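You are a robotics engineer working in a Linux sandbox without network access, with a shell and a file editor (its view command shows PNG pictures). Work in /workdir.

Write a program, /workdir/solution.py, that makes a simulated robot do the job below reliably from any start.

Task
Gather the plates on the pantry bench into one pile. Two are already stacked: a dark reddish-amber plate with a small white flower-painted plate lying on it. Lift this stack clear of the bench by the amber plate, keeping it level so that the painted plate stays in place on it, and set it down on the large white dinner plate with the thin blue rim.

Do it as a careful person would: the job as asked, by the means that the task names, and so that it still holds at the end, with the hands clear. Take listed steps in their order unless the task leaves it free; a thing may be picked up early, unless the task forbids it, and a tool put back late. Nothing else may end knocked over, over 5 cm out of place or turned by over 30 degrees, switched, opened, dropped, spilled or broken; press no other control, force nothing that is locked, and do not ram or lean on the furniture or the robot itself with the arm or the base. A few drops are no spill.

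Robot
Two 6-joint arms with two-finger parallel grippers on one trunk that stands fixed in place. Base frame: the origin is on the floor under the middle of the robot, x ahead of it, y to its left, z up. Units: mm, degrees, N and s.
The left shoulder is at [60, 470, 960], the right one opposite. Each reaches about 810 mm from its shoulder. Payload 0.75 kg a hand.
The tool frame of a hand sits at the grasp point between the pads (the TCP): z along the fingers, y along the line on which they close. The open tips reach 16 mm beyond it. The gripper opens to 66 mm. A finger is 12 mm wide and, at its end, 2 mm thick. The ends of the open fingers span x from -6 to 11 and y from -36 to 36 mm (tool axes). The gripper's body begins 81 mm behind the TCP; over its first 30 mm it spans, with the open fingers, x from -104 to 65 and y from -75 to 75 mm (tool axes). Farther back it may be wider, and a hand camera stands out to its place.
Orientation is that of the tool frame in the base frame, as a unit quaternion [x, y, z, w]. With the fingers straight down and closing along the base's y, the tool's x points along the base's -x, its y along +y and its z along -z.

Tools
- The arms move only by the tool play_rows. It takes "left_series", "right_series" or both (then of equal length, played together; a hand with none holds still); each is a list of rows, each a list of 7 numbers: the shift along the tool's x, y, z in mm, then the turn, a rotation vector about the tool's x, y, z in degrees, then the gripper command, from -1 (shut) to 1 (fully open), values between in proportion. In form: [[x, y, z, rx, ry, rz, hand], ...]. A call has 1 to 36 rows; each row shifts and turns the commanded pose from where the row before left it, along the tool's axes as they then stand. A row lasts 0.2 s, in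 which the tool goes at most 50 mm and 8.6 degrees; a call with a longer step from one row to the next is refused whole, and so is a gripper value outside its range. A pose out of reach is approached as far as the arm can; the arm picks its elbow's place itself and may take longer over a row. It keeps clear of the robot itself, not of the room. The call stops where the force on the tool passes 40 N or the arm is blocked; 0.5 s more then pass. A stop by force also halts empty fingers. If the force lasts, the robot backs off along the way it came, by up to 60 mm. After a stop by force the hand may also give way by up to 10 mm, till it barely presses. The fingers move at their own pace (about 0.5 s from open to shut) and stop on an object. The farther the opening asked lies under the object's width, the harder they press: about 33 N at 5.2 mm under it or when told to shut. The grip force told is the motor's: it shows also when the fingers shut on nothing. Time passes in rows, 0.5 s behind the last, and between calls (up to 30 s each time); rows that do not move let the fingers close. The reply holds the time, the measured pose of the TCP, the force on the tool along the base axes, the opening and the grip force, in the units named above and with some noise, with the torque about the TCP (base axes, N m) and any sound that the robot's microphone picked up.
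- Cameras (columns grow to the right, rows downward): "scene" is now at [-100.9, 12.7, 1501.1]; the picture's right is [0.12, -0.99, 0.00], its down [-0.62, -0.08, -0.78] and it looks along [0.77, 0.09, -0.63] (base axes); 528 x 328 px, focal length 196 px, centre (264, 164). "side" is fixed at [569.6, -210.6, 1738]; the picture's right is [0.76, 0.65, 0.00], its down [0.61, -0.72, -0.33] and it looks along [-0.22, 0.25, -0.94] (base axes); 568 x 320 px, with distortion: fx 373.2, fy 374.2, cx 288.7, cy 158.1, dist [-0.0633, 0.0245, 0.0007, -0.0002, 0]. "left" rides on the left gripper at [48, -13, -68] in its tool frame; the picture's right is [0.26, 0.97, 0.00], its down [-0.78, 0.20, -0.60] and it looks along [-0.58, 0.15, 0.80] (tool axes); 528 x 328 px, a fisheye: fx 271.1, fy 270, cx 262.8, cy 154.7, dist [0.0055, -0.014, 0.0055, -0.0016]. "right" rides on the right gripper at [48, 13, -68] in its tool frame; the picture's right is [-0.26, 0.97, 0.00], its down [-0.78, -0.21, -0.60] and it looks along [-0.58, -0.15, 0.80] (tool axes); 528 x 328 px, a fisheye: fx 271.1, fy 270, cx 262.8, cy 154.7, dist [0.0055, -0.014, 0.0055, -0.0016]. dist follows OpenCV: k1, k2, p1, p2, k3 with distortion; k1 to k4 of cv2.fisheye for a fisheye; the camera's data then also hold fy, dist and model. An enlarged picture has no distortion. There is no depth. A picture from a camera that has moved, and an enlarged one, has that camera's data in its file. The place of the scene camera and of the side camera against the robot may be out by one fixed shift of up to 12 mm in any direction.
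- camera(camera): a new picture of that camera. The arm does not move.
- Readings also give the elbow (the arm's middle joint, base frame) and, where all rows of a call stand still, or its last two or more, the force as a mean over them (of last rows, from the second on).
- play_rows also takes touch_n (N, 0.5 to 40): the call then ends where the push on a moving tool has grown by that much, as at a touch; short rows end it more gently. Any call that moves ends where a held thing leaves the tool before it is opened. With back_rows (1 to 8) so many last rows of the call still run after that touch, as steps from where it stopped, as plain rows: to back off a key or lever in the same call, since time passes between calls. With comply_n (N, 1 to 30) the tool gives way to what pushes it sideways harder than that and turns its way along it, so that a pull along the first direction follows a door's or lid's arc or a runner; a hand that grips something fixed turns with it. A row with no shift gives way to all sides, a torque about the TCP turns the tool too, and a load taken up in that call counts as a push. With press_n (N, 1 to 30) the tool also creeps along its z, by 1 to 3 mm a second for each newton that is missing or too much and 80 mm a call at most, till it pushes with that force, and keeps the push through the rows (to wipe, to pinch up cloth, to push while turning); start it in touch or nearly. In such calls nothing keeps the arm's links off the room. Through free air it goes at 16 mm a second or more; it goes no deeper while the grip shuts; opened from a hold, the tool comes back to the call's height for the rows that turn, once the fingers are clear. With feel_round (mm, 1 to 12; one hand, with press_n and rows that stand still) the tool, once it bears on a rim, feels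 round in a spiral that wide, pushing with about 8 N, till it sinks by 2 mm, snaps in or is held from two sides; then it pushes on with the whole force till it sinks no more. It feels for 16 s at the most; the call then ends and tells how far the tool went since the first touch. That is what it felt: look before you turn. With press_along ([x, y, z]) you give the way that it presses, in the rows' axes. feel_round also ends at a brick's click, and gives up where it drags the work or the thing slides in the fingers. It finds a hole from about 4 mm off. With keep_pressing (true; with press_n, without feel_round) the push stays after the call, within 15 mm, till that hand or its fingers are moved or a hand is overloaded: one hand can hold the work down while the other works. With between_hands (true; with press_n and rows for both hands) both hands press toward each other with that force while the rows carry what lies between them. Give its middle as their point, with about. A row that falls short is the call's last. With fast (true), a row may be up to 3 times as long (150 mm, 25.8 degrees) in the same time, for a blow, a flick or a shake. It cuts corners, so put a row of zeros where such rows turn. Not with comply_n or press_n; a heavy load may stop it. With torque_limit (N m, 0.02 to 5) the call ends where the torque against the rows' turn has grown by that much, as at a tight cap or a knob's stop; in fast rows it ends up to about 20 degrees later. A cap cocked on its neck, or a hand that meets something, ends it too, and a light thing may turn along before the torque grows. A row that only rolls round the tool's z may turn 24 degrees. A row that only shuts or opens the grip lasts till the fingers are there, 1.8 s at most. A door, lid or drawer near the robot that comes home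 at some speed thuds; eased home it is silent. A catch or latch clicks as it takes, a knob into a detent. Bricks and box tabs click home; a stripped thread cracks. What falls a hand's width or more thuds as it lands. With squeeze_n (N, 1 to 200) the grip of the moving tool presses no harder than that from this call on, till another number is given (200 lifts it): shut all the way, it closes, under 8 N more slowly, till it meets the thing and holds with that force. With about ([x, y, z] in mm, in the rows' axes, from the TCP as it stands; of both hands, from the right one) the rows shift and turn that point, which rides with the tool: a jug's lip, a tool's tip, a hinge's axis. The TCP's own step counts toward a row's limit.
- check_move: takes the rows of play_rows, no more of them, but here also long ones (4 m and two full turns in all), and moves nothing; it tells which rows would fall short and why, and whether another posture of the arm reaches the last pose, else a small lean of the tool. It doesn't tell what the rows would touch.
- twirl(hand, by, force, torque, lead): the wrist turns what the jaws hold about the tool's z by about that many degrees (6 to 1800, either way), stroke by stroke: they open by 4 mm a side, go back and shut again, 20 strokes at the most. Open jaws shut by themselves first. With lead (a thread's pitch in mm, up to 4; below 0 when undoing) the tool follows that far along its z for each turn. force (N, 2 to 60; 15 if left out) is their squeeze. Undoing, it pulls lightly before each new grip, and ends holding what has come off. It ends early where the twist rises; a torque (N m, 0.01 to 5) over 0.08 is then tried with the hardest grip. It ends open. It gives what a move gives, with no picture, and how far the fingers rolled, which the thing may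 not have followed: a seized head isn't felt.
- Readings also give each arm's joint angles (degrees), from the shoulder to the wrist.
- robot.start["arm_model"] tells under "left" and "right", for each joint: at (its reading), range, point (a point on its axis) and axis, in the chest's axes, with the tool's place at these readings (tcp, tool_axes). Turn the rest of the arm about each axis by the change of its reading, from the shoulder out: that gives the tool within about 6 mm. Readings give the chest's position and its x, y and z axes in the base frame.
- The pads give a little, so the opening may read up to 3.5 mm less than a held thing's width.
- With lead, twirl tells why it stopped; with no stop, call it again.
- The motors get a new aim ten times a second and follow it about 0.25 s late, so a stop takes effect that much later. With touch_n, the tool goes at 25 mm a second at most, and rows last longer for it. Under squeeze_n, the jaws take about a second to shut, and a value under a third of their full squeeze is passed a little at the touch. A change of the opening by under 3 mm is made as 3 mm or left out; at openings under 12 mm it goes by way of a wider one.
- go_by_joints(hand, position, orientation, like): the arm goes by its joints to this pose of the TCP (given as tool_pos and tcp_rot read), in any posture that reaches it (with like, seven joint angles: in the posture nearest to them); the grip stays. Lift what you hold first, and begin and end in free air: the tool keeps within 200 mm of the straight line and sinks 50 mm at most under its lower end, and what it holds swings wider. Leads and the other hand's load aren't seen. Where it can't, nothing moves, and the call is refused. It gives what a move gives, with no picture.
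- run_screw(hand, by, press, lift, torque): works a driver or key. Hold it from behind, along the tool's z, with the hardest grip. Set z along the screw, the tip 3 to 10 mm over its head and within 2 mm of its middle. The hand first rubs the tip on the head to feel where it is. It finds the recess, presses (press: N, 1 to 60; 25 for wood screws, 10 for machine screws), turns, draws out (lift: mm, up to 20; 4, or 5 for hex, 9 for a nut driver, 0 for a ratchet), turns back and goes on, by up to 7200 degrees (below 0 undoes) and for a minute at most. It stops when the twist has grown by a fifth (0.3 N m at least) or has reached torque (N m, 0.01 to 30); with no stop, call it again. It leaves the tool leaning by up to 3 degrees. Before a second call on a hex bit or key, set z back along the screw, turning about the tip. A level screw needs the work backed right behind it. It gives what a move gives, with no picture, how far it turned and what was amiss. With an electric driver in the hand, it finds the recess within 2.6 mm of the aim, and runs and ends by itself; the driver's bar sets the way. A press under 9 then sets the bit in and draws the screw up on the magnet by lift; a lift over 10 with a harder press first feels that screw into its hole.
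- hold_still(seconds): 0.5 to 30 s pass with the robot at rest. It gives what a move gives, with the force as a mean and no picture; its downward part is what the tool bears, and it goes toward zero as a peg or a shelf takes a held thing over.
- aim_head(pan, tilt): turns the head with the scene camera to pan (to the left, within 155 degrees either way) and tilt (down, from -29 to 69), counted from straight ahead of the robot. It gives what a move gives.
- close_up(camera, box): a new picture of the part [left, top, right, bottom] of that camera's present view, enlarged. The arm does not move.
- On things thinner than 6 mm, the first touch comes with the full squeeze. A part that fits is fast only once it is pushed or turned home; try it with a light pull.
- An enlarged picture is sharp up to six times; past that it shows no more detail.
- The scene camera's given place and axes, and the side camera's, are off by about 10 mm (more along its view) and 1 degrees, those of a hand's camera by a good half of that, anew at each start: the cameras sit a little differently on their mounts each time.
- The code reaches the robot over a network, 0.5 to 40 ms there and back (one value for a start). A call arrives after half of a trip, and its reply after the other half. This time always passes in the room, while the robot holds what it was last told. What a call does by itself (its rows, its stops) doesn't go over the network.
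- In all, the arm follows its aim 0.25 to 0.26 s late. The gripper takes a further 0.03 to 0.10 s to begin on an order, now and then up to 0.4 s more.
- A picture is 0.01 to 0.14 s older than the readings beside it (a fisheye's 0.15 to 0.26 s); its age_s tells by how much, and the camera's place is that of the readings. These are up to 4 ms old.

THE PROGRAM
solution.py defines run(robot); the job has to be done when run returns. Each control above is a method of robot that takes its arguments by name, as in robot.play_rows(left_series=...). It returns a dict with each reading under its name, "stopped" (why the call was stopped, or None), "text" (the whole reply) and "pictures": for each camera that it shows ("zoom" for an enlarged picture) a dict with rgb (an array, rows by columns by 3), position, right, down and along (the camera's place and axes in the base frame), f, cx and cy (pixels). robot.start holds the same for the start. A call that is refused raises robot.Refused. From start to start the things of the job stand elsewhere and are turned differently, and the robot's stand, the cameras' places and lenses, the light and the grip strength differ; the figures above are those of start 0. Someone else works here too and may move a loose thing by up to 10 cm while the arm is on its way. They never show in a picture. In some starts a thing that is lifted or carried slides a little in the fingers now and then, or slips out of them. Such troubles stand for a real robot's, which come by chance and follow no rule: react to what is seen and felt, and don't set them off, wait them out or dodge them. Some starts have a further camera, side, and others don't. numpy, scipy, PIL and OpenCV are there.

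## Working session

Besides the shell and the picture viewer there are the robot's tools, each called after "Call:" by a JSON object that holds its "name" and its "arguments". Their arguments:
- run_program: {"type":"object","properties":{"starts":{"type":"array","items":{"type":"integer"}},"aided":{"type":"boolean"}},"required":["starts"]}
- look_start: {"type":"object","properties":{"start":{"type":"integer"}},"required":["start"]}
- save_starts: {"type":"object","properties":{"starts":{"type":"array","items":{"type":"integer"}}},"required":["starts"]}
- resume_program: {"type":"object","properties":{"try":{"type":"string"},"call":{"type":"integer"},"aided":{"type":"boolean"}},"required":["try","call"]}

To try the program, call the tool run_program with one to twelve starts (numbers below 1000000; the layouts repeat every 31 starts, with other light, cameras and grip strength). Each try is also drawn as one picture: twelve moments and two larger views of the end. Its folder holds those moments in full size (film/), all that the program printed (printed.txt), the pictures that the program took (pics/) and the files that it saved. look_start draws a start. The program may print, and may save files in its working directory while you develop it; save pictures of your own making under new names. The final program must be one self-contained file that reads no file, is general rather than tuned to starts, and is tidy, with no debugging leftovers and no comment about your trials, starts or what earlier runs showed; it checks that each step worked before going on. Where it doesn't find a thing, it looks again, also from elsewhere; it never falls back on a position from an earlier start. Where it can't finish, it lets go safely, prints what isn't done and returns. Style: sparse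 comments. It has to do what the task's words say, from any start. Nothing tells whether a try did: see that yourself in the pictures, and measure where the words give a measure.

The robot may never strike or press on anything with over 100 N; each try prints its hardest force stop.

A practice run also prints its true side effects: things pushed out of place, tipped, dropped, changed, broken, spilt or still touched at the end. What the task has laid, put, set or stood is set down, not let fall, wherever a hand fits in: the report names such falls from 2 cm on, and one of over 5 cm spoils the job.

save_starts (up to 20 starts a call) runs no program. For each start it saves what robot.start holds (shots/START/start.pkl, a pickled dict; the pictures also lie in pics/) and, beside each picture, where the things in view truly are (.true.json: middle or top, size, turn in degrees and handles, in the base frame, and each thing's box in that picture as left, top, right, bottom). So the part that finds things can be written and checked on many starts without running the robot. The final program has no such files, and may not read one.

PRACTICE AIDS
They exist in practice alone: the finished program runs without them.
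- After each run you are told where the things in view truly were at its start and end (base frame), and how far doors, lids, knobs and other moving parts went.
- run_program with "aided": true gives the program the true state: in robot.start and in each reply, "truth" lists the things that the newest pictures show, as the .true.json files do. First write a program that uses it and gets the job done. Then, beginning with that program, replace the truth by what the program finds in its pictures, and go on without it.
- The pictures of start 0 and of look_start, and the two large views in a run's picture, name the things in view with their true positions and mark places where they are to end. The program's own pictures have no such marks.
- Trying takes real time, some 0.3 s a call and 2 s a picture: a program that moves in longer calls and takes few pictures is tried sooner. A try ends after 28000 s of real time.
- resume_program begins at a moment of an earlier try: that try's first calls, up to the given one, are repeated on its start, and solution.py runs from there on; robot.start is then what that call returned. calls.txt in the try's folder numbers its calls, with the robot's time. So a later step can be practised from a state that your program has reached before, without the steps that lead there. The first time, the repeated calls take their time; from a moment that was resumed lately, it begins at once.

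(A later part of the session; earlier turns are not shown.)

```bash
cd /workdir && cat per.py kin.py head.py
```

```text
from functools import cached_property

import cv2
import numpy as np
from scipy.ndimage import gaussian_filter, gaussian_filter1d, map_coordinates
from scipy.optimize import least_squares
from scipy.spatial.transform import Rotation as Rot

UP = np.array([0., 0., 1.])


def unit(v):
    return v / np.linalg.norm(v, axis=-1, keepdims=True)


def flatten(v, normal):
    return v - normal * (v * normal).sum(-1, keepdims=True)


def turn(rotvec_deg):
    return Rot.from_rotvec(np.radians(rotvec_deg)).as_matrix()


class View:
    """A picture with its camera; axes holds right, down and along as rows."""

    def __init__(self, pic, position=None, axes=None):
        self.pic = pic
        self.rgb = np.asarray(pic['rgb'], np.float32)
        self.position = np.array(pic['position'], float) if position is None else position
        self.axes = np.array([pic['right'], pic['down'], pic['along']], float) if axes is None else axes
        self.height, self.width = self.rgb.shape[:2]

    @cached_property
    def tones(self):
        """Brightness and redness, both relative to the bright surfaces in the picture."""
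        flat = self.rgb.reshape(-1, 3)[::7]
        rgb = self.rgb / np.median(flat[flat.sum(1) >= np.percentile(flat.sum(1), 70)], 0)
        return rgb[..., :2].mean(-1), rgb[..., 0] - 1.5 * rgb[..., 1]

    def project(self, points):
        q = (points - self.position) @ self.axes.T
        pic = self.pic
        if pic.get('model') == 'fisheye':
            r = np.hypot(q[..., 0], q[..., 1]) + 1e-9
            angle = np.arctan2(r, q[..., 2])
            scale = angle * np.polyval([*pic['dist'][::-1], 1], np.minimum(angle, 1.3) ** 2) / r
        else:
            scale = 1 / np.maximum(q[..., 2], 1.)
        return q[..., :2] * scale[..., None] * [pic['f'], pic.get('fy', pic['f'])] + [pic['cx'], pic['cy']]

    def scale_at(self, point):
        return self.pic['f'] / np.linalg.norm(point - self.position)

    def inside(self, uv, margin=3):
        return ((uv > margin) & (uv < [self.width - 1 - margin, self.height - 1 - margin])).all(-1)


def sample(image, uv):
    return map_coordinates(image, [uv[..., 1], uv[..., 0]], order=1, mode='nearest')


def peak(profiles, offsets):
    """Place and height of each profile's maximum; height 0 where it lies at an end."""
    k = profiles.argmax(1)
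    inner = (k > 0) & (k < len(offsets) - 1)
    k = np.clip(k, 1, len(offsets) - 2)
    a, b, c = (profiles[np.arange(len(k)), k + j] for j in (-1, 0, 1))
    shift = np.clip(0.5 * (a - c) / np.minimum(a - 2 * b + c, -1e-9), -1, 1)
    return offsets[k] + shift * (offsets[1] - offsets[0]), b * inner


# Circles on a plate: radius, height over its foot, and how they show.
STACK = ((94.3, 18.5, 'edge'), (57.8, 14.9, 'line'), (38., 14.9, 'line'))
DINNER = ((108.5, 19., 'band'),)
PAINTED_EDGE = (63.5, 14.4)
RIM_THICKNESS = 1.9
MARKS = 120


class Plate:
    def __init__(self, circles, foot, normal=UP, inner_shift=(0., 0., 0.), support=()):
        self.circles, self.foot, self.normal = circles, np.array(foot, float), unit(np.array(normal, float))
        self.inner_shift, self.support = np.array(inner_shift, float), support

    def basis(self):
        u = unit(np.cross(self.normal, [1., 0., 0.]))
        return u, np.cross(self.normal, u)

    def outline(self, index, eye, count):
        """Points of one circle as seen from eye, and their outward directions."""
        radius, height, kind = self.circles[index]
        u, v = self.basis()
        angle = np.arange(count)[:, None] * 2 * np.pi / count
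        out = np.cos(angle) * u + np.sin(angle) * v
        points = self.foot + radius * out + height * self.normal + (self.inner_shift if index else 0)
        if kind == 'edge':
            facing = ((eye - points) * out).sum(1) > 0
            points = points - RIM_THICKNESS * facing[:, None] * self.normal
        return points, out

    def changed(self, x):
        u, v = self.basis()
        return Plate(self.circles, self.foot + x[:3], turn(x[3] * u + x[4] * v) @ self.normal,
                     self.inner_shift + x[5] * u + x[6] * v)


def image_normals(view, points, out, normal):
    """Pixels of circle points, unit normals there, and pixels per mm along those."""
    uv = view.project(points)
    tangent = unit(view.project(points + 0.2 * np.cross(normal, out)) - uv)
    across = np.stack([tangent[..., 1], -tangent[..., 0]], -1)
    scale = ((view.project(points + 0.2 * out) - uv) * across).sum(-1) / 0.2
    return uv, across * np.sign(scale)[..., None], np.abs(scale)


def find_marks(view, grey, red, plate, index, reach):
    """Looks up to reach pixels across a predicted circle for the edge or line that it stands for."""
    kind = plate.circles[index][2]
    points, out = plate.outline(index, view.position, MARKS)
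    uv, across, scale = image_normals(view, points, out, plate.normal)
    steps = np.linspace(-reach, reach, int(6 * reach) + 1)
    width = np.clip((2.6 if kind == 'band' else 1.6) * scale, 1.2, 4.5)[:, None, None] * across[:, None]
    along = uv[:, None] + steps[:, None] * across[:, None]
    if kind == 'edge':
        profile = sum(w * sample(red, along - k * width) for k, w in ((1, .5), (.4, .5), (-.4, -.5), (-1, -.5)))
        profile *= (sample(red, along - 1.5 * width) > -0.09) & (sample(grey, along + 2 * width) > 0.25)
    else:
        inner, outer = sample(grey, along - width), sample(grey, along + width)
        profile = 0.2 * (inner + outer) + 0.6 * np.minimum(inner, outer) - sample(grey, along)
    where, height = peak(gaussian_filter1d(profile, 1., axis=1), steps)
    good = view.inside(uv, 4) & (height > (0.08 if kind == 'edge' else 0.035))
    return uv + where[:, None] * across, across, good


def refine(view, plate, freedom):
    """Fits a plate's pose to its circles; support is the share of each circle that was matched."""
    grey, red = (gaussian_filter(t, 0.6) for t in view.tones)
    for reach in (4., 3., 2.):
        marks = [find_marks(view, grey, red, plate, i, reach) for i in range(len(plate.circles))]

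        def misses(candidate):
            return [((view.project(candidate.outline(i, view.position, MARKS)[0]) - found) * across).sum(1)[good]
                    for i, (found, across, good) in enumerate(marks)]

        def residuals(x):
            return np.concatenate([m / 0.4 for m in misses(plate.changed(x * freedom))] + [x])

        fit = least_squares(residuals, np.zeros(7), loss='cauchy', f_scale=reach / 2, max_nfev=20)
        moved = plate.changed(fit.x * freedom)
        support = np.array([(np.abs(m) < 0.8).sum() / MARKS for m in misses(moved)])
        plate = moved
    plate.support = support
    return plate


def match(view, model, changes, blur):
    """Scores many changes of a plate's pose by how well its circles fit; blur is in pixels."""
    grey, red = view.tones
    u, v = model.basis()
    feet = model.foot + changes[:, None, :3]
    normals = (turn(changes[:, 3:5] @ [u, v]) @ model.normal)[:, None]
    inner_feet = feet + model.inner_shift + changes[:, None, 5:] @ [u, v]
    angle = np.arange(36)[:, None] * np.pi / 18
    out = flatten(np.cos(angle) * u + np.sin(angle) * v, normals)

    def step_across(image, centres, radius, height, inner, outer):
        uv, across, _ = image_normals(view, centres + height * normals + radius * out, out, normals)
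        image = gaussian_filter(image, 0.4 * blur)
        step = sample(image, uv - inner * blur * across) - sample(image, uv + outer * blur * across)
        return (np.clip(step, -1, 1) * view.inside(uv)).mean(1)

    radius, height, kind = model.circles[0]
    if kind == 'band':
        size = 2 * int(2 * view.scale_at(model.foot) + 1.5) + 1
        dark = cv2.morphologyEx(grey, cv2.MORPH_BLACKHAT, np.ones((size, size), np.uint8))
        return step_across(np.minimum(dark, 0.12) / 0.05, feet, radius, height, 0, -3)
    return (step_across(np.clip(red, -0.25, 0.) / 0.25, feet, radius, height, 1, 1)
            + step_across(np.clip(grey, 0.3, 0.8) / 0.5, inner_feet, *PAINTED_EDGE, 0.7, 1))


def locate(view, guess, across, up, tilt, slide=0.):
    """Finds a plate near a guess that may be off by about these amounts; slide is the painted plate's."""
    rng = np.random.default_rng(0)
    freedom = np.array([across, across, up, tilt, tilt, slide, slide], float)
    changes = rng.normal(size=(2500, 7)) * freedom
    for blur in np.geomspace(max(0.3 * across * view.scale_at(guess.foot), 3.), 2., 6).clip(2., 8.):
        best = changes[np.argsort(-match(view, guess, changes, blur))[:40]]
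        jitter = rng.multivariate_normal(np.zeros(7), 0.35 * np.cov(best.T) + np.diag(0.04 * freedom) ** 2, 800)
        changes = np.vstack([best, best[rng.integers(25, size=800)] + jitter])
    seeds = (np.zeros(7), best[0], best[:10].mean(0))
    return max((refine(view, guess.changed(x), freedom) for x in seeds), key=lambda plate: plate.support.sum())


def lattice(*axes):
    return np.stack(np.meshgrid(*axes, indexing='ij'), -1).reshape(-1, len(axes))


# Straight edges of one finger's outline in the tool frame, y counted from its pad: from, to, side.
FINGER_EDGES = (((5.4, 0., 16.), (0.4, 0., 16.), 1, 4), ((-2.9, 0.24, 13.5), (-16.5, 4., -25.), 1, 14),
                ((8.3, 3.15, 13.5), (15.3, 17.7, -20.9), -1, 14))
TIP = np.array([2.9, 0., 16.])


def finger_outline(gap):
    points, tangents, sides = [], [], []
    for sign in (-1, 1):
        for a, b, side, count in FINGER_EDGES:
            a, b = ((np.array(p) + [0, gap / 2, 0]) * [1, sign, 1] for p in (a, b))
            points.append(np.linspace(a, b, count))
            tangents += [unit(b - a)] * count
            sides += [sign * side] * count
    return np.vstack(points), np.array(tangents), np.array(sides)


def calibrate_mount(view, gap):
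    """Corrects a hand camera's place in the tool frame by the outline of the open fingers."""
    grey = view.rgb.mean(2)
    soft = gaussian_filter(np.log(grey + 20), 1.2)
    points, tangents, sides = finger_outline(gap)

    def normals(shift):
        uv = view.project(points - shift)
        along = unit(view.project(points - shift + 0.1 * tangents) - uv)
        return uv, np.stack([-along[:, 1], along[:, 0]], -1) * sides[:, None]

    shifts = lattice(*(np.arange(-span, span + 1, 1.25) for span in (17.5, 15, 22.5)))
    uv, across = view.project(points - shifts[:, None]), normals(0)[1]
    contrast = sample(soft, uv + 1.5 * across) - sample(soft, uv - 1.5 * across)
    shift = shifts[np.clip(contrast, -0.3, 0.6).mean(1).argmax()]
    offsets = np.arange(-4, 4.01, 0.25)
    for _ in range(2):
        uv, across = normals(shift)
        profiles = sample(grey, uv[:, None] + offsets[:, None] * across[:, None])
        where, height = peak(gaussian_filter1d(profiles, 3, axis=1, order=1), offsets)
        found, good = uv + where[:, None] * across, height > 2.5
        fit = least_squares(lambda x: ((view.project(points - x) - found) * across).sum(1) * good / 0.4,
                            shift, loss='cauchy')
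        shift = fit.x
    matched = (good & (np.abs(fit.fun) < 2.5)).reshape(2, -1).mean(1).min()
    return view.position + shift, matched


class Chain:
    """Kinematics of one arm from the robot's own arm model; angles are the six moving joints."""

    def __init__(self, start, hand):
        model = start['arm_model'][hand]
        self.moving = [i for i, (low, high) in enumerate(model['range']) if high > low]
        self.count = len(model['range'])
        chest_axes = np.array(start['chest axes'], float).T
        chest = np.array(start['chest position'], float)
        self.rest = np.array(model['at'], float)[self.moving]
        self.limits = np.array(model['range'], float)[self.moving]
        self.points = np.array(model['point'], float)[self.moving] @ chest_axes.T + chest
        self.axes = unit(np.array(model['axis'], float)[self.moving]) @ chest_axes.T
        self.tcp = chest_axes @ np.array(model['tcp'], float) + chest
        self.tool = Rot.from_matrix(chest_axes @ np.array(model['tool_axes'], float).T).as_matrix()

    def forward(self, angles):
        """The tool's position and axes, and each joint's point and axis."""
        rot, shift, points, axes = np.eye(3), np.zeros(3), [], []
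        for point, axis, step in zip(self.points, self.axes, turn(self.axes * (angles - self.rest)[:, None])):
            points.append(rot @ point + shift)
            axes.append(rot @ axis)
            rot, shift = rot @ step, shift + rot @ (point - step @ point)
        return rot @ self.tcp + shift, rot @ self.tool, np.array(points), np.array(axes)

    def inverse(self, position, rot, angles):
        """Joint angles for a pose, followed on from the given ones; None where it is out of reach."""
        angles = np.array(angles, float)
        for _ in range(40):
            p, r, points, axes = self.forward(angles)
            error = np.r_[position - p, 200 * Rot.from_matrix(rot @ r.T).as_rotvec()]
            if np.abs(error).max() < 0.02:
                return angles
            jacobian = np.hstack([np.cross(axes, p - points), 200 * axes]).T
            step = np.degrees(np.linalg.solve(jacobian.T @ jacobian + 4 * np.eye(6), jacobian.T @ error))
            angles = np.clip(angles + step / max(1, np.abs(step).max() / 25), *self.limits.T)
        return None


class Trouble(Exception):
    """A step that did not work out."""


WORK_AREA = lattice((180., 720.), (-540., 540.), (880.,))
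HEAD_POSES = ((3., 46.), (22., 50.), (-18., 50.))


def well_seen(plate):
    return plate.support.min() > 0.12 and plate.support.mean() > 0.33


class Head:
    """The scene camera. Its frame, levelled by the plates, is the one that everything is planned in."""

    def __init__(self, robot):
        self.robot = robot
        self.pose = self.level = self.whole = None

    def aim(self, pose):
        if pose != self.pose:
            self.robot.aim_head(pan=pose[0], tilt=pose[1])
            self.robot.hold_still(seconds=0.5)
            self.pose, self.level = pose, None
            self.whole = View(self.robot.camera(camera='scene')['pictures']['scene'])

    def view(self, points):
        uv = self.whole.project(points)
        size = np.array([self.whole.width, self.whole.height])
        box = np.r_[uv.min(0).clip(0, size - 20), uv.max(0).clip(20, size)]
        view = View(self.robot.close_up(camera='scene', box=[int(b) for b in box])['pictures']['zoom'])
        if self.level is not None:
            view.axes = view.axes @ self.level.T
        return view

    def level_by(self, flat, *plates):
        self.level = turn(np.degrees(np.cross(flat.normal, UP)))
        for plate in plates:
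            plate.foot = self.whole.position + self.level @ (plate.foot - self.whole.position)
            plate.normal = self.level @ plate.normal

    def track(self, guess, *freedom):
        """The plate where it is seen near the guess, or None."""
        view = self.view(guess.foot + lattice((-125., 125.), (-125., 125.), (15.,)))
        plate = locate(view, guess, *freedom)
        return plate if well_seen(plate) else None

    def search(self, view, circles, heights, *freedom):
        """The plate wherever it is on the bench, or None."""
        model = Plate(circles, WORK_AREA.mean(0))
        places = lattice(np.arange(260., 700., 6.), np.arange(-460., 460., 6.), heights)
        scores = match(view, model, np.pad(places - model.foot, ((0, 0), (0, 4))), 3 * view.scale_at(model.foot) + 0.5)
        for _ in range(2):
            place = places[scores.argmax()]
            plate = self.track(Plate(circles, place), *freedom)
            if plate:
                return plate
            scores[np.linalg.norm(places - place, axis=1) < 60] = -np.inf
        return None


def front_edge(view, bench, behind):
    """The x of the bench's front edge: its light top and front face end against the dark below."""
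    xs, ys = np.arange(behind, 150., -2.), np.arange(-400., 400., 8.)
    grey = sample(view.tones[0], view.project(lattice(xs, ys, [bench]))).reshape(len(xs), -1)
    profile = np.percentile(grey, 60, axis=1)
    dark = np.flatnonzero(profile < 0.5 * profile[:15].mean())
    return xs[dark[0]] + 14. if len(dark) else xs[-1]
```

```bash
cd /workdir && cat arm.py hook.py build.sh lg.sh dev.py
```

```text
SIDES = {'left': 1, 'right': -1}
# Joint postures: the hand on its side with its camera inward, and the hand pointing down.
LEVEL_HAND = np.array([70., 20., 120., 80., -60., 0.])
HANGING_HAND = np.array([10., -20., 90., 0., 110., 10.])
# Per joint, in degrees: how far the command must lead for friction, and for weight.
FRICTION = np.array([0.25, 0.9, 0.6, 0.35, 0.35, 0.55])
DROOP = np.array([0., -1., -0.5, -0.35, 0., 0.])
# How far the joints (degrees) and the arm's stand (mm) may be from where they are read, and how fast that drifts.
ERROR = np.array([1.5, 2., 2., 3., 3., 3., 12., 12., 12.])
DRIFT = np.array([0.1, 0.2, 0.2, 0.5, 0.5, 0.5, 0.5, 0.5, 0.5])
SHUT, WIDE = 0., 66.


def read_pose(reply, hand):
    return np.array(reply[f'{hand}_tool_pos'], float), Rot.from_quat(reply[f'{hand}_tcp_rot']).as_matrix()


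def tip_of(pose):
    return pose[0] + pose[1] @ TIP


def offset(pose, goal):
    """How far the fingertips are from the goal's (mm), and the turn to it about the tool's axes (degrees)."""
    return tip_of(goal) - tip_of(pose), Rot.from_matrix(pose[1].T @ goal[1]).as_rotvec(degrees=True)


def path_to(pose, goal, mm, degrees):
    """Poses on the straight way to the goal, in steps of at most this size."""
    shift, rotvec = offset(pose, goal)
    count = int(max(np.linalg.norm(shift) / mm, np.linalg.norm(rotvec) / degrees)) + 1
    rots = [pose[1] @ turn(rotvec * k / count) for k in range(1, count + 1)]
    return [(tip_of(pose) + shift * k / count - rot @ TIP, rot) for k, rot in enumerate(rots, 1)]


def rows_through(pose, poses, gap):
    rows = []
    for goal in poses:
        for step in path_to(pose, goal, 40., 7.):
            row = [*pose[1].T @ (step[0] - pose[0]), *offset(pose, step)[1], 2 * gap / WIDE - 1]
            rows.append([float(x) for x in row])
            pose = step
    return rows


class Arm:
    """Moves one hand by where it truly is: what pictures tell about its joints' errors is kept here."""

    def __init__(self, robot, hand):
        self.robot, self.hand, self.side = robot, hand, SIDES[hand]
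        self.chain = Chain(robot.start, hand)
        self.errors, self.covariance = np.zeros(9), np.diag(ERROR ** 2)
        self.friction, self.droop = FRICTION.copy(), DROOP.copy()
        self.grip, self.mount, self.mount_match = WIDE, None, 0.
        self.take(robot.start)
        self.command = self.reading
        self.calibrate(robot.start['pictures'][hand])

    def take(self, reply):
        self.reading = read_pose(reply, self.hand)
        self.angles = np.array(reply[f'{self.hand}_joint angles'], float)[self.chain.moving]
        self.gap = reply[f'{self.hand}_finger_gap']
        self.presses_down = reply[f'{self.hand}_force'][2] > 9

    def pose(self, errors=None):
        errors = self.errors if errors is None else errors
        position, rot = self.chain.forward(self.angles + errors[:6])[:2]
        return position + errors[6:], rot

    def solve(self, pose, angles):
        """The joint readings at which the hand truly has this pose, or None."""
        found = self.chain.inverse(pose[0] - self.errors[6:], pose[1], angles + self.errors[:6])
        return None if found is None else found - self.errors[:6]

    def joint_path(self, poses, angles):
        path = []
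        for pose in poses:
            angles = self.solve(pose, angles)
            if angles is None:
                raise Trouble('a pose is out of reach')
            path.append(angles)

    def play(self, poses):
        rows = rows_through(self.command, poses, self.grip)
        self.command = poses[-1]
        for first in range(0, len(rows), 36):
            self.accept(self.robot.play_rows(**{f'{self.hand}_series': rows[first:first + 36]}))

    def accept(self, reply):
        self.take(reply)
        if reply['stopped']:
            self.command = self.reading
            raise Trouble(f'the {self.hand} arm was stopped: {reply["stopped"]}')

    def follow(self, path):
        """Leads the joints along a path against their friction and eases off; False if the hand is held up."""
        ways = np.sign(np.diff(path, axis=0, prepend=[self.angles])) * (np.abs(path - self.angles).max(0) > 0.12)
        commands = list(path + self.droop + ways * self.friction)
        commands += [commands[-1], commands[-1], path[-1] + self.droop]
        self.play([self.chain.forward(angles)[:2] for angles in commands])
        if self.presses_down and offset(self.reading, self.chain.forward(path[-1]))[0][2] < 0:
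            return False
        miss = (path[-1] - self.angles).clip(-1, 1) * np.abs(ways[-1])
        self.droop = DROOP + (self.droop + 0.55 * miss - DROOP).clip(-2, 2)
        self.friction = (self.friction + 0.2 * miss * ways[-1]).clip(0.5 * FRICTION, 1.6 * FRICTION)
        return True

    def is_at(self, goal, tolerance):
        shift, rotvec = offset(self.pose(), goal)
        return np.linalg.norm(shift) < tolerance and np.linalg.norm(rotvec) < 0.6 * tolerance

    def move(self, goal, gap=None, step=10., tolerance=2.):
        self.grip = self.grip if gap is None else gap
        path = self.joint_path(path_to(self.pose(), goal, step, step / 4), self.angles)
        for _ in range(4):
            if not self.follow(path) or self.is_at(goal, tolerance):
                break
            path = path[-1:]

    def swing_to(self, goal, posture):
        """Goes by the joints into another posture; only high over the bench."""
        angles = self.joint_path([goal], posture)[0]
        like = np.zeros(self.chain.count)
        like[self.chain.moving] = angles
        self.command = position, rot = self.chain.forward(angles)[:2]
        self.accept(self.robot.go_by_joints(hand=self.hand, position=position.tolist(), like=like.tolist(),
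                                            orientation=Rot.from_matrix(rot).as_quat().tolist()))

    def calibrate(self, pic):
        """Finds the camera's place on the hand if it isn't well known yet; returns its axes in the tool frame."""
        position, rot = self.reading
        view = View(pic)
        view.position, view.axes = rot.T @ (view.position - position), view.axes @ rot
        if self.mount_match < 0.85 and self.gap > 15:
            mount, matched = calibrate_mount(view, self.gap)
            if matched >= self.mount_match:
                self.mount, self.mount_match = mount, matched
        return view.axes

    def view(self):
        self.take(self.robot.hold_still(seconds=0.5))
        pic = self.robot.camera(camera=self.hand)['pictures'][self.hand]
        axes = self.calibrate(pic)
        position, rot = self.pose()
        return View(pic, position + rot @ self.mount, axes @ rot.T)

    def doubt(self, factor):
        self.covariance = self.covariance + np.diag((factor * DRIFT) ** 2)

    def correct(self, apparent, actual):
        """Updates the errors so that a plate, placed as it appears from the hand, falls on the actual one."""
        position, rot = self.pose()
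        foot, normal = rot.T @ (apparent.foot - position), rot.T @ apparent.normal
        self.doubt(1.)
        root = np.linalg.cholesky(self.covariance)

        def residuals(x):
            p, r = self.pose(self.errors + root @ x)
            near_rim = [f - 85 * unit(flatten(r[:, 2], n)) for f, n in
                        ((p + r @ foot, r @ normal), (actual.foot, actual.normal))]
            return np.r_[(near_rim[0] - near_rim[1]) / 0.6, np.degrees(r @ normal - actual.normal) / 0.6, x]

        fit = least_squares(residuals, np.zeros(9))
        self.errors = self.errors + root @ fit.x
        self.covariance = root @ np.linalg.inv(fit.jac.T @ fit.jac) @ root.T


# ---- development hook
np.set_printoptions(precision=1, suppress=True, linewidth=220)
_LOG = []; _TR = {}; _ST = {'tilt': 0, 'calls': 0, 'top': 0, 'F': 0}
def _say(*a): _LOG.append(' '.join(str(x) for x in a))
class _Spy:
    def __init__(s, r): s._r = r; s.start = r.start; s.Refused = r.Refused
    def __getattr__(s, name):
        def call(**kw):
            r = getattr(s._r, name)(**kw); _ST['calls'] += 1
            if 't' in r: _ST['t'] = r['t']
            for t in r.get('truth', []): _TR[t['name']] = t
            a = _TR.get('amber dessert plate')
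            if a: _ST['tilt'] = max(_ST['tilt'], a['tilt']); _ST['top'] = max(_ST['top'], a['foot_top_z'][0])
            if name == 'play_rows':
                h = 'left' if 'left_series' in kw else 'right'; _ST['force'] = r[h + '_force']
                if r['stopped']: _say('STOP', r['text'][:400])
                if 'sound' in r['text'] or 'thud' in r['text']: _say('SOUND', r['text'][-200:])
            return r
        return call
def _tr():
    a = _TR.get('amber dessert plate')
    return '' if not a else f"T{a['centre']} {a['tilt']} {a['foot_top_z'][0]}"
def _wrap(cls, name, after):
    f = getattr(cls, name)
    def g(self, *a, **k):
        c = _ST['calls']; r = f(self, *a, **k); after(self, r, _ST['calls'] - c, *a, **k); return r
    setattr(cls, name, g)
def _moved(arm, r, n, goal, *a, **k):
    d, rv = offset(arm.pose(), goal)
    _say(f"{_ST['calls']:4d} move x{n} goal", tip_of(goal), 'p%.0f' % -np.degrees(np.arcsin(goal[1][2, 2])), 'miss', d, rv, 'gap', arm.gap, 'F', _ST['force'], 'droop', arm.droop, _tr())
_wrap(Arm, 'move', _moved)
_correct = Arm.correct
def _corr(arm, apparent, actual):
    before = arm.pose(); tip = tip_of(before) - apparent.foot; h = tip @ apparent.normal
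    _correct(arm, apparent, actual); d, rv = offset(before, arm.pose())
    _say(f"{_ST['calls']:4d}   LOOK r%.1f h%.1f p%.1f" % (np.linalg.norm(flatten(tip, apparent.normal)), h, -np.degrees(np.arcsin(before[1][:, 2] @ apparent.normal))), 'fix', d, rv, 'sup', np.round(apparent.support, 2).tolist(), np.round(actual.support, 2).tolist(), 'stack', actual.foot, np.degrees(actual.normal[:2]), actual.inner_shift[:2], 'err', arm.errors, _tr())
    if actual.foot[2] > 0: _ST['seen_tilt'] = max(_ST.get('seen_tilt', 0), float(np.degrees(np.arccos(actual.normal[2])).round(1)))
Arm.correct = _corr
for _n in ('survey', 'grasp', 'lift', 'deliver', 'centre', 'withdraw'):
    _wrap(Job, _n, lambda j, r, n, *a, _n=_n, **k: _say('==', _n, r, 'heading', j.heading, 'edge', j.edge, 'bench', j.bench, 'stack', j.stack.foot, 'dinner', j.dinner.foot, np.round(j.dinner.support, 2).tolist(), j.arm and (j.arm.hand, j.arm.mount_match, j.arm.friction.round(2).tolist())))
_ws = well_seen
def well_seen(p):
    ok = _ws(p)
    if not ok: _say('   unseen', p.foot, np.round(p.support, 2).tolist())
    return ok
_init = Trouble.__init__
def _ti(self, *a): _init(self, *a); (a[0] != 'a pose is out of reach') and _say('TROUBLE', *a)
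Trouble.__init__ = _ti
_run = run
def run(robot):
    import traceback
    try: _run(_Spy(robot))
    except Exception: _say(traceback.format_exc()); print(traceback.format_exc()[-150:])
    open('log.txt', 'w').write('\n'.join(_LOG) + '\n')
    print({k: v for k, v in _ST.items() if k not in ('force', 'F')})
#!/bin/bash
cd /workdir
if [ "$1" = dev ]; then cat per.py kin.py head.py arm.py job.py hook.py > solution.py; else cat per.py kin.py head.py arm.py job.py > solution.py; fi
python3 -c "exec(open('solution.py').read())" && wc -l solution.py
#!/bin/bash
# compact log: lg.sh run [from] [to]
sed -n "${2:-1},${3:-\$}p" /workdir/runs/$1*/log.txt | sed 's/\[ */[/g; s/ *\]/]/g; s/  */ /g; s/, / /g; s/\.0\([] ]\)/\1/g; s/np.float64//' | cut -c1-${W:-230}
exec(open('lib0.py').read()); exec(open('per.py').read())
import json,pickle,glob
def loadv(f):
    c=json.load(open(f[:-4]+'.json')); c['rgb']=cv2.imread(f)[:,:,::-1]; return View(c)
def draw(view,plates,s=1):
    im=np.ascontiguousarray(view.rgb[:,:,::-1]).astype(np.uint8); im=cv2.resize(im,None,fx=s,fy=s,interpolation=cv2.INTER_CUBIC)
    for p in plates:
        if p is None: continue
        for i in range(len(p.circles)):
            for u in view.project(p.outline(i,view.position,60)[0]): cv2.circle(im,tuple(int(round(a*s+(s-1)/2)) for a in np.clip(u,-9,9999)),1,(0,255,0),-1)
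    return im
def grid(T,n):
    H=max(i.shape[0] for i in T); W=max(i.shape[1] for i in T)
    T=[np.pad(i,((0,H-i.shape[0]),(0,W-i.shape[1]),(0,0))) for i in T]
    while len(T)%n: T.append(T[0]*0)
    return np.vstack([np.hstack(T[i:i+n]) for i in range(0,len(T),n)])
def start(s):
    d=pickle.load(open(f'shots/{s}/start.pkl','rb')); T={}
    for f in glob.glob(f'shots/{s}/pics/*.true.json'):
        for t in json.load(open(f))['things']: T[t['name']]=t
    return d,np.r_[T['amber dessert plate']['centre'][:2],880],np.r_[T['dinner plate']['centre'][:2],880]
np.set_printoptions(precision=1,suppress=True,linewidth=200)
```

```bash
cd /workdir && cat job.py
```

```text
# The hand's pitch at which the pinched stack hangs level, against the gap that its weight pries open.
HANG = ((3.7, 5.8, 8.), (11., 6.5, 2.))
LEVEL_PITCH, RELEASE_PITCH = 7., 38.
RIM_HEIGHT, FOOT_RADIUS = 13.5, 57.
CARRY_HEIGHT, SAFE_HEIGHT = 37., 200.
DINNER_TOP = ((0., 77., 84., 115., 118.), (7.6, 7.6, 15., 22., 22.))
WELL_HEIGHT = DINNER_TOP[1][0]
ATTEMPTS = 5


def direction(heading):
    return np.array([np.cos(np.radians(heading)), np.sin(np.radians(heading)), 0.])


def flat_distance(a, b):
    return np.linalg.norm((a - b)[..., :2], axis=-1)


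def hand_pose(plate, side, heading, pitch, radius, height):
    """The pose with upright jaws that point at a plate's middle, the tips at this radius and height."""
    ahead = unit(flatten(direction(heading), plate.normal))
    cos, sin = np.cos(np.radians(pitch)), np.sin(np.radians(pitch))
    z, y = cos * ahead - sin * plate.normal, -side * (sin * ahead + cos * plate.normal)
    rot = np.column_stack([np.cross(y, z), y, z])
    return plate.foot - radius * ahead + height * plate.normal - rot @ TIP, rot


def parking_pose(side):
    return np.array([270., 430. * side, 1170.]), np.diag([-1., 1., -1.])


def hand_underside(side, gap):
    """Points on the lower finger and the gripper's body, in the tool frame."""
    back = np.arange(0., 66., 3.)
    finger = [np.column_stack([TIP[0] + sign * (4 + 0.2 * back), gap / 2 + 2 + 0.424 * back, TIP[2] - back])
              for sign in (-1, 1)]
    body = lattice((-35., 35.), (75.,), np.arange(-111., -70., 4.)), lattice((-104.,), (25.,), (-130., -60.))
    return np.vstack([*finger, *body]) * [1, side, 1]


class Job:
    def __init__(self, robot):
        self.head, self.arms = Head(robot), [Arm(robot, hand) for hand in SIDES]
        self.stack = self.dinner = self.bench = self.edge = None
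        self.arm = self.heading = self.radius = None
        self.lifted_from = None

    # Looking

    def survey(self):
        """Finds both plates, turning the head if need be."""
        for pose in sorted(HEAD_POSES, key=lambda pose: pose != self.head.pose):
            self.head.aim(pose)
            view = self.head.view(WORK_AREA)
            stack = self.head.search(view, STACK, (850., 900.), 12., 18., 5., 3.)
            dinner = stack and self.head.search(view, DINNER, stack.foot[2] - np.array([0., 10.]), 8., 8., 1.)
            if dinner:
                break
        else:
            raise Trouble('the plates were not found')
        if self.head.level is None:
            flat = stack if flat_distance(stack.foot, dinner.foot) > 190 else dinner
            self.head.level_by(flat, stack, dinner)
            self.bench = flat.foot[2]
            self.edge = front_edge(self.head.view(WORK_AREA), self.bench, min(stack.foot[0], dinner.foot[0]))
        self.stack, self.dinner = stack, Plate(DINNER, [*dinner.foot[:2], self.bench])
        self.see_dinner()

    def see_stack(self, guess, across=10., up=4., tilt=3.):
        stack = (self.head.track(guess, across, up, tilt, 1.)
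                 or self.head.search(self.head.view(WORK_AREA), STACK, (self.bench + 10,), 12., 18., 6., 3.))
        if not stack:
            raise Trouble('the stack is out of sight')
        self.stack = stack
        if np.linalg.norm(stack.foot - guess.foot) > 40:
            raise Trouble('the stack is not where it was expected')

    def see_dinner(self):
        """Finds the dinner plate again and tells how far it has moved."""
        dinner = (self.head.track(self.dinner, 6., 0., 0.)
                  or self.head.search(self.head.view(WORK_AREA), DINNER, (self.bench,), 8., 0., 0.))
        if not dinner:
            raise Trouble('the dinner plate is out of sight')
        moved, self.dinner = flat_distance(dinner.foot, self.dinner.foot), dinner
        return moved

    def sight(self, across=3., tilt=1.5):
        """Measures the stack with both cameras and corrects the hand's pose by it; False if the hand can't see it."""
        self.see_stack(self.stack)
        view = self.arm.view()
        for wider in (1., 2.):
            apparent = locate(view, self.stack, wider * across, wider * across, wider * tilt)
            if well_seen(apparent):
                self.arm.correct(apparent, self.stack)
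                return True
        return False

    def sight_resting(self):
        """As sight, for a pinched stack that rests on its far side; it may have slid in the fingers."""
        self.check_hold()
        if self.sight(4., 3.):
            self.radius = np.linalg.norm(flatten(self.stack.foot - tip_of(self.arm.pose()), self.stack.normal))

    def sight_hanging(self):
        """Corrects the hand's pose by where the stack that hangs in it is seen."""
        self.check_hold()
        pose = self.arm.pose()
        _, down, ahead = (pose[1] @ turn([self.arm.side * self.hang(), 0., 0.])).T
        normal = -self.arm.side * down
        expected = Plate(STACK, tip_of(pose) + self.radius * ahead - RIM_HEIGHT * normal, normal,
                         self.stack.inner_shift)
        self.see_stack(expected, 8., 8., 4.)
        self.arm.doubt(2.)
        self.arm.correct(expected, self.stack)

    def hang(self):
        return np.interp(self.arm.gap, *HANG)

    def holds(self):
        return self.arm.grip == SHUT and 1.8 < self.arm.gap < 14

    def check_hold(self):
        if not self.holds():
            raise Trouble('the amber plate is not between the fingers')

    def is_piled(self):
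        return (flat_distance(self.stack.foot, self.dinner.foot) < 20
                and self.stack.normal[2] > np.cos(np.radians(4)) and self.stack.foot[2] < self.bench + WELL_HEIGHT + 6)

    # Planning

    def ground(self, points):
        """The height of whatever lies under these points."""
        radius = flat_distance(points, self.dinner.foot)
        around = np.where(points[..., 0] > self.edge - 6, 0., -48.)
        return self.bench + np.where(radius < DINNER_TOP[0][-1], np.interp(radius, *DINNER_TOP), around)

    def room(self, pose, gap=3.5):
        points = pose[0] + hand_underside(self.arm.side, gap) @ pose[1].T
        return (points[:, 2] - self.ground(points)).min()

    def cleared(self, pose, margin, gap=3.5):
        return pose[0] + max(0., margin - self.room(pose, gap)) * UP, pose[1]

    def stance(self, plate, pitch, radius, height, swerve=0.):
        """A pose at a plate; swerve turns the hand about its tips so that its camera sees more of the plate."""
        pose = hand_pose(plate, self.arm.side, self.heading, pitch, radius, height)
        rot = turn(-self.arm.side * swerve * UP) @ pose[1]
        return tip_of(pose) - rot @ TIP, rot

    def pinch(self, plate, pitch, lift=0., margin=3.):
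        """The lowest clear pose that holds the rim of a plate lying so, with that side raised by at least lift."""
        height = np.interp(pitch, (22., 38.), (RIM_HEIGHT, RIM_HEIGHT - 1.5))
        near_foot = plate.foot - FOOT_RADIUS * unit(flatten(direction(self.heading), plate.normal))
        lift = max(lift, (self.ground(near_foot) - near_foot[2]) * (self.radius + FOOT_RADIUS) / (2 * FOOT_RADIUS))
        return self.cleared(self.stance(plate, pitch, self.radius, height + lift), margin)

    def carrying(self, place):
        return self.pinch(Plate(STACK, [*place[:2], self.bench + CARRY_HEIGHT]), self.hang(), margin=5.)

    def overhangs(self, plate):
        """Whether the gripper's body hangs beyond the bench's edge when it holds a plate level there."""
        return self.room(self.stance(plate, LEVEL_PITCH, self.radius, RIM_HEIGHT + 28)) > 0

    def landing(self):
        """Where the stack's far side first meets the dinner plate: short of its middle, to give the hand room."""
        for short in np.arange(24., 64., 3.):
            plate = Plate(STACK, self.dinner.foot + WELL_HEIGHT * UP - short * direction(self.heading))
            if self.overhangs(plate):
                break
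        return plate

    def best_heading(self, arm, plate):
        """The merit and value of the heading that leaves the joints room and comes squarely over the edge."""
        choices = []
        for heading in arm.side * np.arange(-45., 21., 5.):
            poses = [hand_pose(plate, arm.side, heading, *stance) for stance in
                     ((35., 170., 100.), (38., 76., 14.), (LEVEL_PITCH, 76., 55.), (LEVEL_PITCH, 126., 55.))]
            try:
                path = arm.joint_path(poses, LEVEL_HAND)
            except Trouble:
                continue
            low, high = arm.chain.limits.T
            spare = min((path - low).min(), (high - path).min(), -path[:, 4].max() - 10, 22.)
            choices.append((spare - 0.3 * abs(heading), heading))
        return max(choices, default=(-np.inf, 0.))

    def choose_arm(self):
        left, right = (min(self.best_heading(arm, p)[0] for p in (self.stack, self.dinner)) for arm in self.arms)
        if max(left, right) == -np.inf:
            raise Trouble('neither arm reaches both plates')
        self.arm = self.arms[0] if left > min(right, 4.) else self.arms[1]

    # Moving

    def clear_view(self):
        for arm in self.arms:
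            arm.play(path_to(arm.command, parking_pose(arm.side), 25., 5.))

    def hover(self):
        """Brings the hand in front of the stack and learns there where it truly is."""
        self.heading = self.best_heading(self.arm, self.stack)[1]
        self.arm.swing_to(self.stance(self.stack, 35., 170., SAFE_HEIGHT, 10.), LEVEL_HAND)
        self.arm.doubt(6.)
        for radius, height, swerve in ((170., 110., 10.), (150., 125., 20.), (190., 90., 0.)):
            self.arm.move(self.stance(self.stack, 35., radius, height, swerve), WIDE, step=20., tolerance=6.)
            if self.sight(20., 4.):
                return
        raise Trouble('the hand camera does not find the stack')

    def reach(self, pitch, radius, height, tolerance):
        """Goes to a stance at the stack and looks, till the hand is seen to be there."""
        def goal():
            return self.cleared(self.stance(self.stack, pitch, radius, height), 1., 22.)

        for allowed in (tolerance, tolerance, tolerance, 2 * tolerance):
            self.arm.move(goal(), 22., step=3 * tolerance, tolerance=tolerance / 2)
            if self.sight(tolerance) and self.arm.is_at(goal(), allowed):
                return
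        raise Trouble('the fingers do not get to the rim')

    def grasp(self):
        """Slips the lower finger under the rim and pinches it; returns the hand's pitch."""
        self.reach(35., 135., 55., 7.)
        self.see_dinner()
        pitch = next((p for p in range(27, 40, 2) if self.room(self.stance(self.stack, p, 76., 12.), 8.) > 4), 40)
        self.radius = np.interp(pitch, (27., 40.), (74., 78.))
        self.reach(pitch, 116., 30., 5.)
        self.reach(pitch, 112., 16., 3.)
        self.arm.move(self.cleared(self.stance(self.stack, pitch, 96., 15.5), 1., 22.), step=6., tolerance=1.5)
        self.reach(pitch, self.radius + 2, 15., 3.)
        self.arm.move(self.pinch(self.stack, pitch, margin=1.), SHUT)
        self.check_hold()
        return pitch

    def lift(self, pitch):
        """Draws the stack toward the edge if the hand needs that room, then levels the hand while raising it."""
        rest, back = self.stack, -direction(self.heading)
        while (not self.overhangs(rest) and rest.foot[0] > self.edge + 110
               and flat_distance(rest.foot + 5 * back, self.dinner.foot) > 220):
            rest = Plate(STACK, rest.foot + 5 * back, rest.normal, rest.inner_shift)
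        if rest is not self.stack:
            self.arm.move(self.pinch(rest, pitch), step=6.)
            self.stack = rest
            self.sight_resting()
        for pitch in (*np.arange(pitch - 6, 21., -6.), 19., 15., 11.):
            self.arm.move(self.pinch(self.stack, pitch, 2.), step=6., tolerance=2.5)
            self.check_hold()
        self.lifted_from = self.stack
        self.arm.move(self.pinch(self.stack, self.hang() - 2, 22.), step=6., tolerance=2.5)
        self.arm.doubt(4.)
        self.sight_hanging()
        for _ in range(3):
            self.carry(self.lifted_from.foot)
            if self.stack.foot[2] > self.bench + CARRY_HEIGHT - 7:
                return
        raise Trouble('the stack did not come clear of the bench')

    def carry(self, place):
        for goal in path_to(self.carrying(self.stack.foot), self.carrying(place), 90., 12.):
            self.arm.move(goal, tolerance=3.)
            self.sight_hanging()

    def tip_down(self, rest):
        """Lets the far side of the stack down on its rest, and then most of the near side by tipping the hand."""
        for pitch in (12., 16., 22., 30.):
            self.arm.move(self.pinch(rest, pitch, 6.), step=6., tolerance=2.5)
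            self.check_hold()
        self.lifted_from = None
        self.stack = Plate(STACK, rest.foot + 4 * UP, rest.normal, self.stack.inner_shift)
        self.arm.doubt(4.)

    def deliver(self):
        for _ in range(4):
            self.see_dinner()
            self.heading = self.best_heading(self.arm, self.dinner)[1]
            self.carry(self.landing().foot)
            if self.see_dinner() < 6:
                break
        else:
            raise Trouble('the dinner plate does not stay in place')
        self.arm.move(self.pinch(self.landing(), self.hang(), 18.), step=6.)
        self.sight_hanging()
        self.tip_down(self.landing())
        self.sight_resting()

    def centre(self):
        """Lowers the near side and eases the stack into the middle of the dinner plate."""
        for _ in range(3):
            for place in np.linspace(self.stack.foot, self.dinner.foot, 4):
                rest = Plate(STACK, [*place[:2], self.bench + WELL_HEIGHT], UP, self.stack.inner_shift)
                self.arm.move(self.pinch(rest, RELEASE_PITCH, margin=2.5), step=5., tolerance=2.5)
            self.stack = rest
            self.sight_resting()
            if self.see_dinner() > 40:
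                raise Trouble('the dinner plate has been moved')
            if flat_distance(self.stack.foot, self.dinner.foot) < 6:
                return

    def put_back(self):
        rest = self.lifted_from
        self.heading = self.best_heading(self.arm, rest)[1]
        self.arm.move(self.carrying(rest.foot), tolerance=3.)
        self.tip_down(rest)

    def withdraw(self):
        """Opens a little, draws the fingers out from under the rim and lifts the hand away."""
        arm = self.arm
        position, rot = arm.pose()
        back = -unit(flatten(rot[:, 2], UP))
        if arm.grip == SHUT:
            position = position - arm.side * rot[:, 1] * (16. - arm.gap) / 2
            arm.move((position, rot), 16., tolerance=3.)
        if position[2] < self.bench + 60:
            for distance in (15., 45.):
                arm.move((position + distance * (back + 0.36 * UP), rot), step=5., tolerance=3.)
            position = position + 50 * back
        arm.move((np.r_[position[:2], self.bench + SAFE_HEIGHT], rot), step=20., tolerance=8.)

    def retire(self):
        """Sets down what the hand still carries, lets go and parks the arm."""
        if self.arm is None:
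            return
        if self.lifted_from and self.holds():
            attempt(self.put_back)
        self.lifted_from = None
        if attempt(self.withdraw) or attempt(self.withdraw):
            self.arm.swing_to(parking_pose(self.arm.side), HANGING_HAND)
            self.arm = None

    def transfer(self):
        self.choose_arm()
        self.hover()
        self.lift(self.grasp())
        self.deliver()
        self.centre()


def attempt(step):
    try:
        step()
        return True
    except Trouble as trouble:
        print(f'{step.__name__}: {trouble}')
        return False


def run(robot):
    job = Job(robot)
    attempt(job.clear_view)
    for attempts_left in range(ATTEMPTS, -1, -1):
        found = attempt(job.survey)
        if found and job.is_piled():
            shift = np.linalg.norm(job.stack.inner_shift)
            print('The stack lies on the dinner plate.' if shift < 12 else
                  f'The stack lies on the dinner plate, but the painted plate has slid by {shift:.0f} mm.')
            return
        if found and attempts_left:
            attempt(job.transfer)
            attempt(job.retire)
    print('Not done: the stack is not seen to lie on the dinner plate.')
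```

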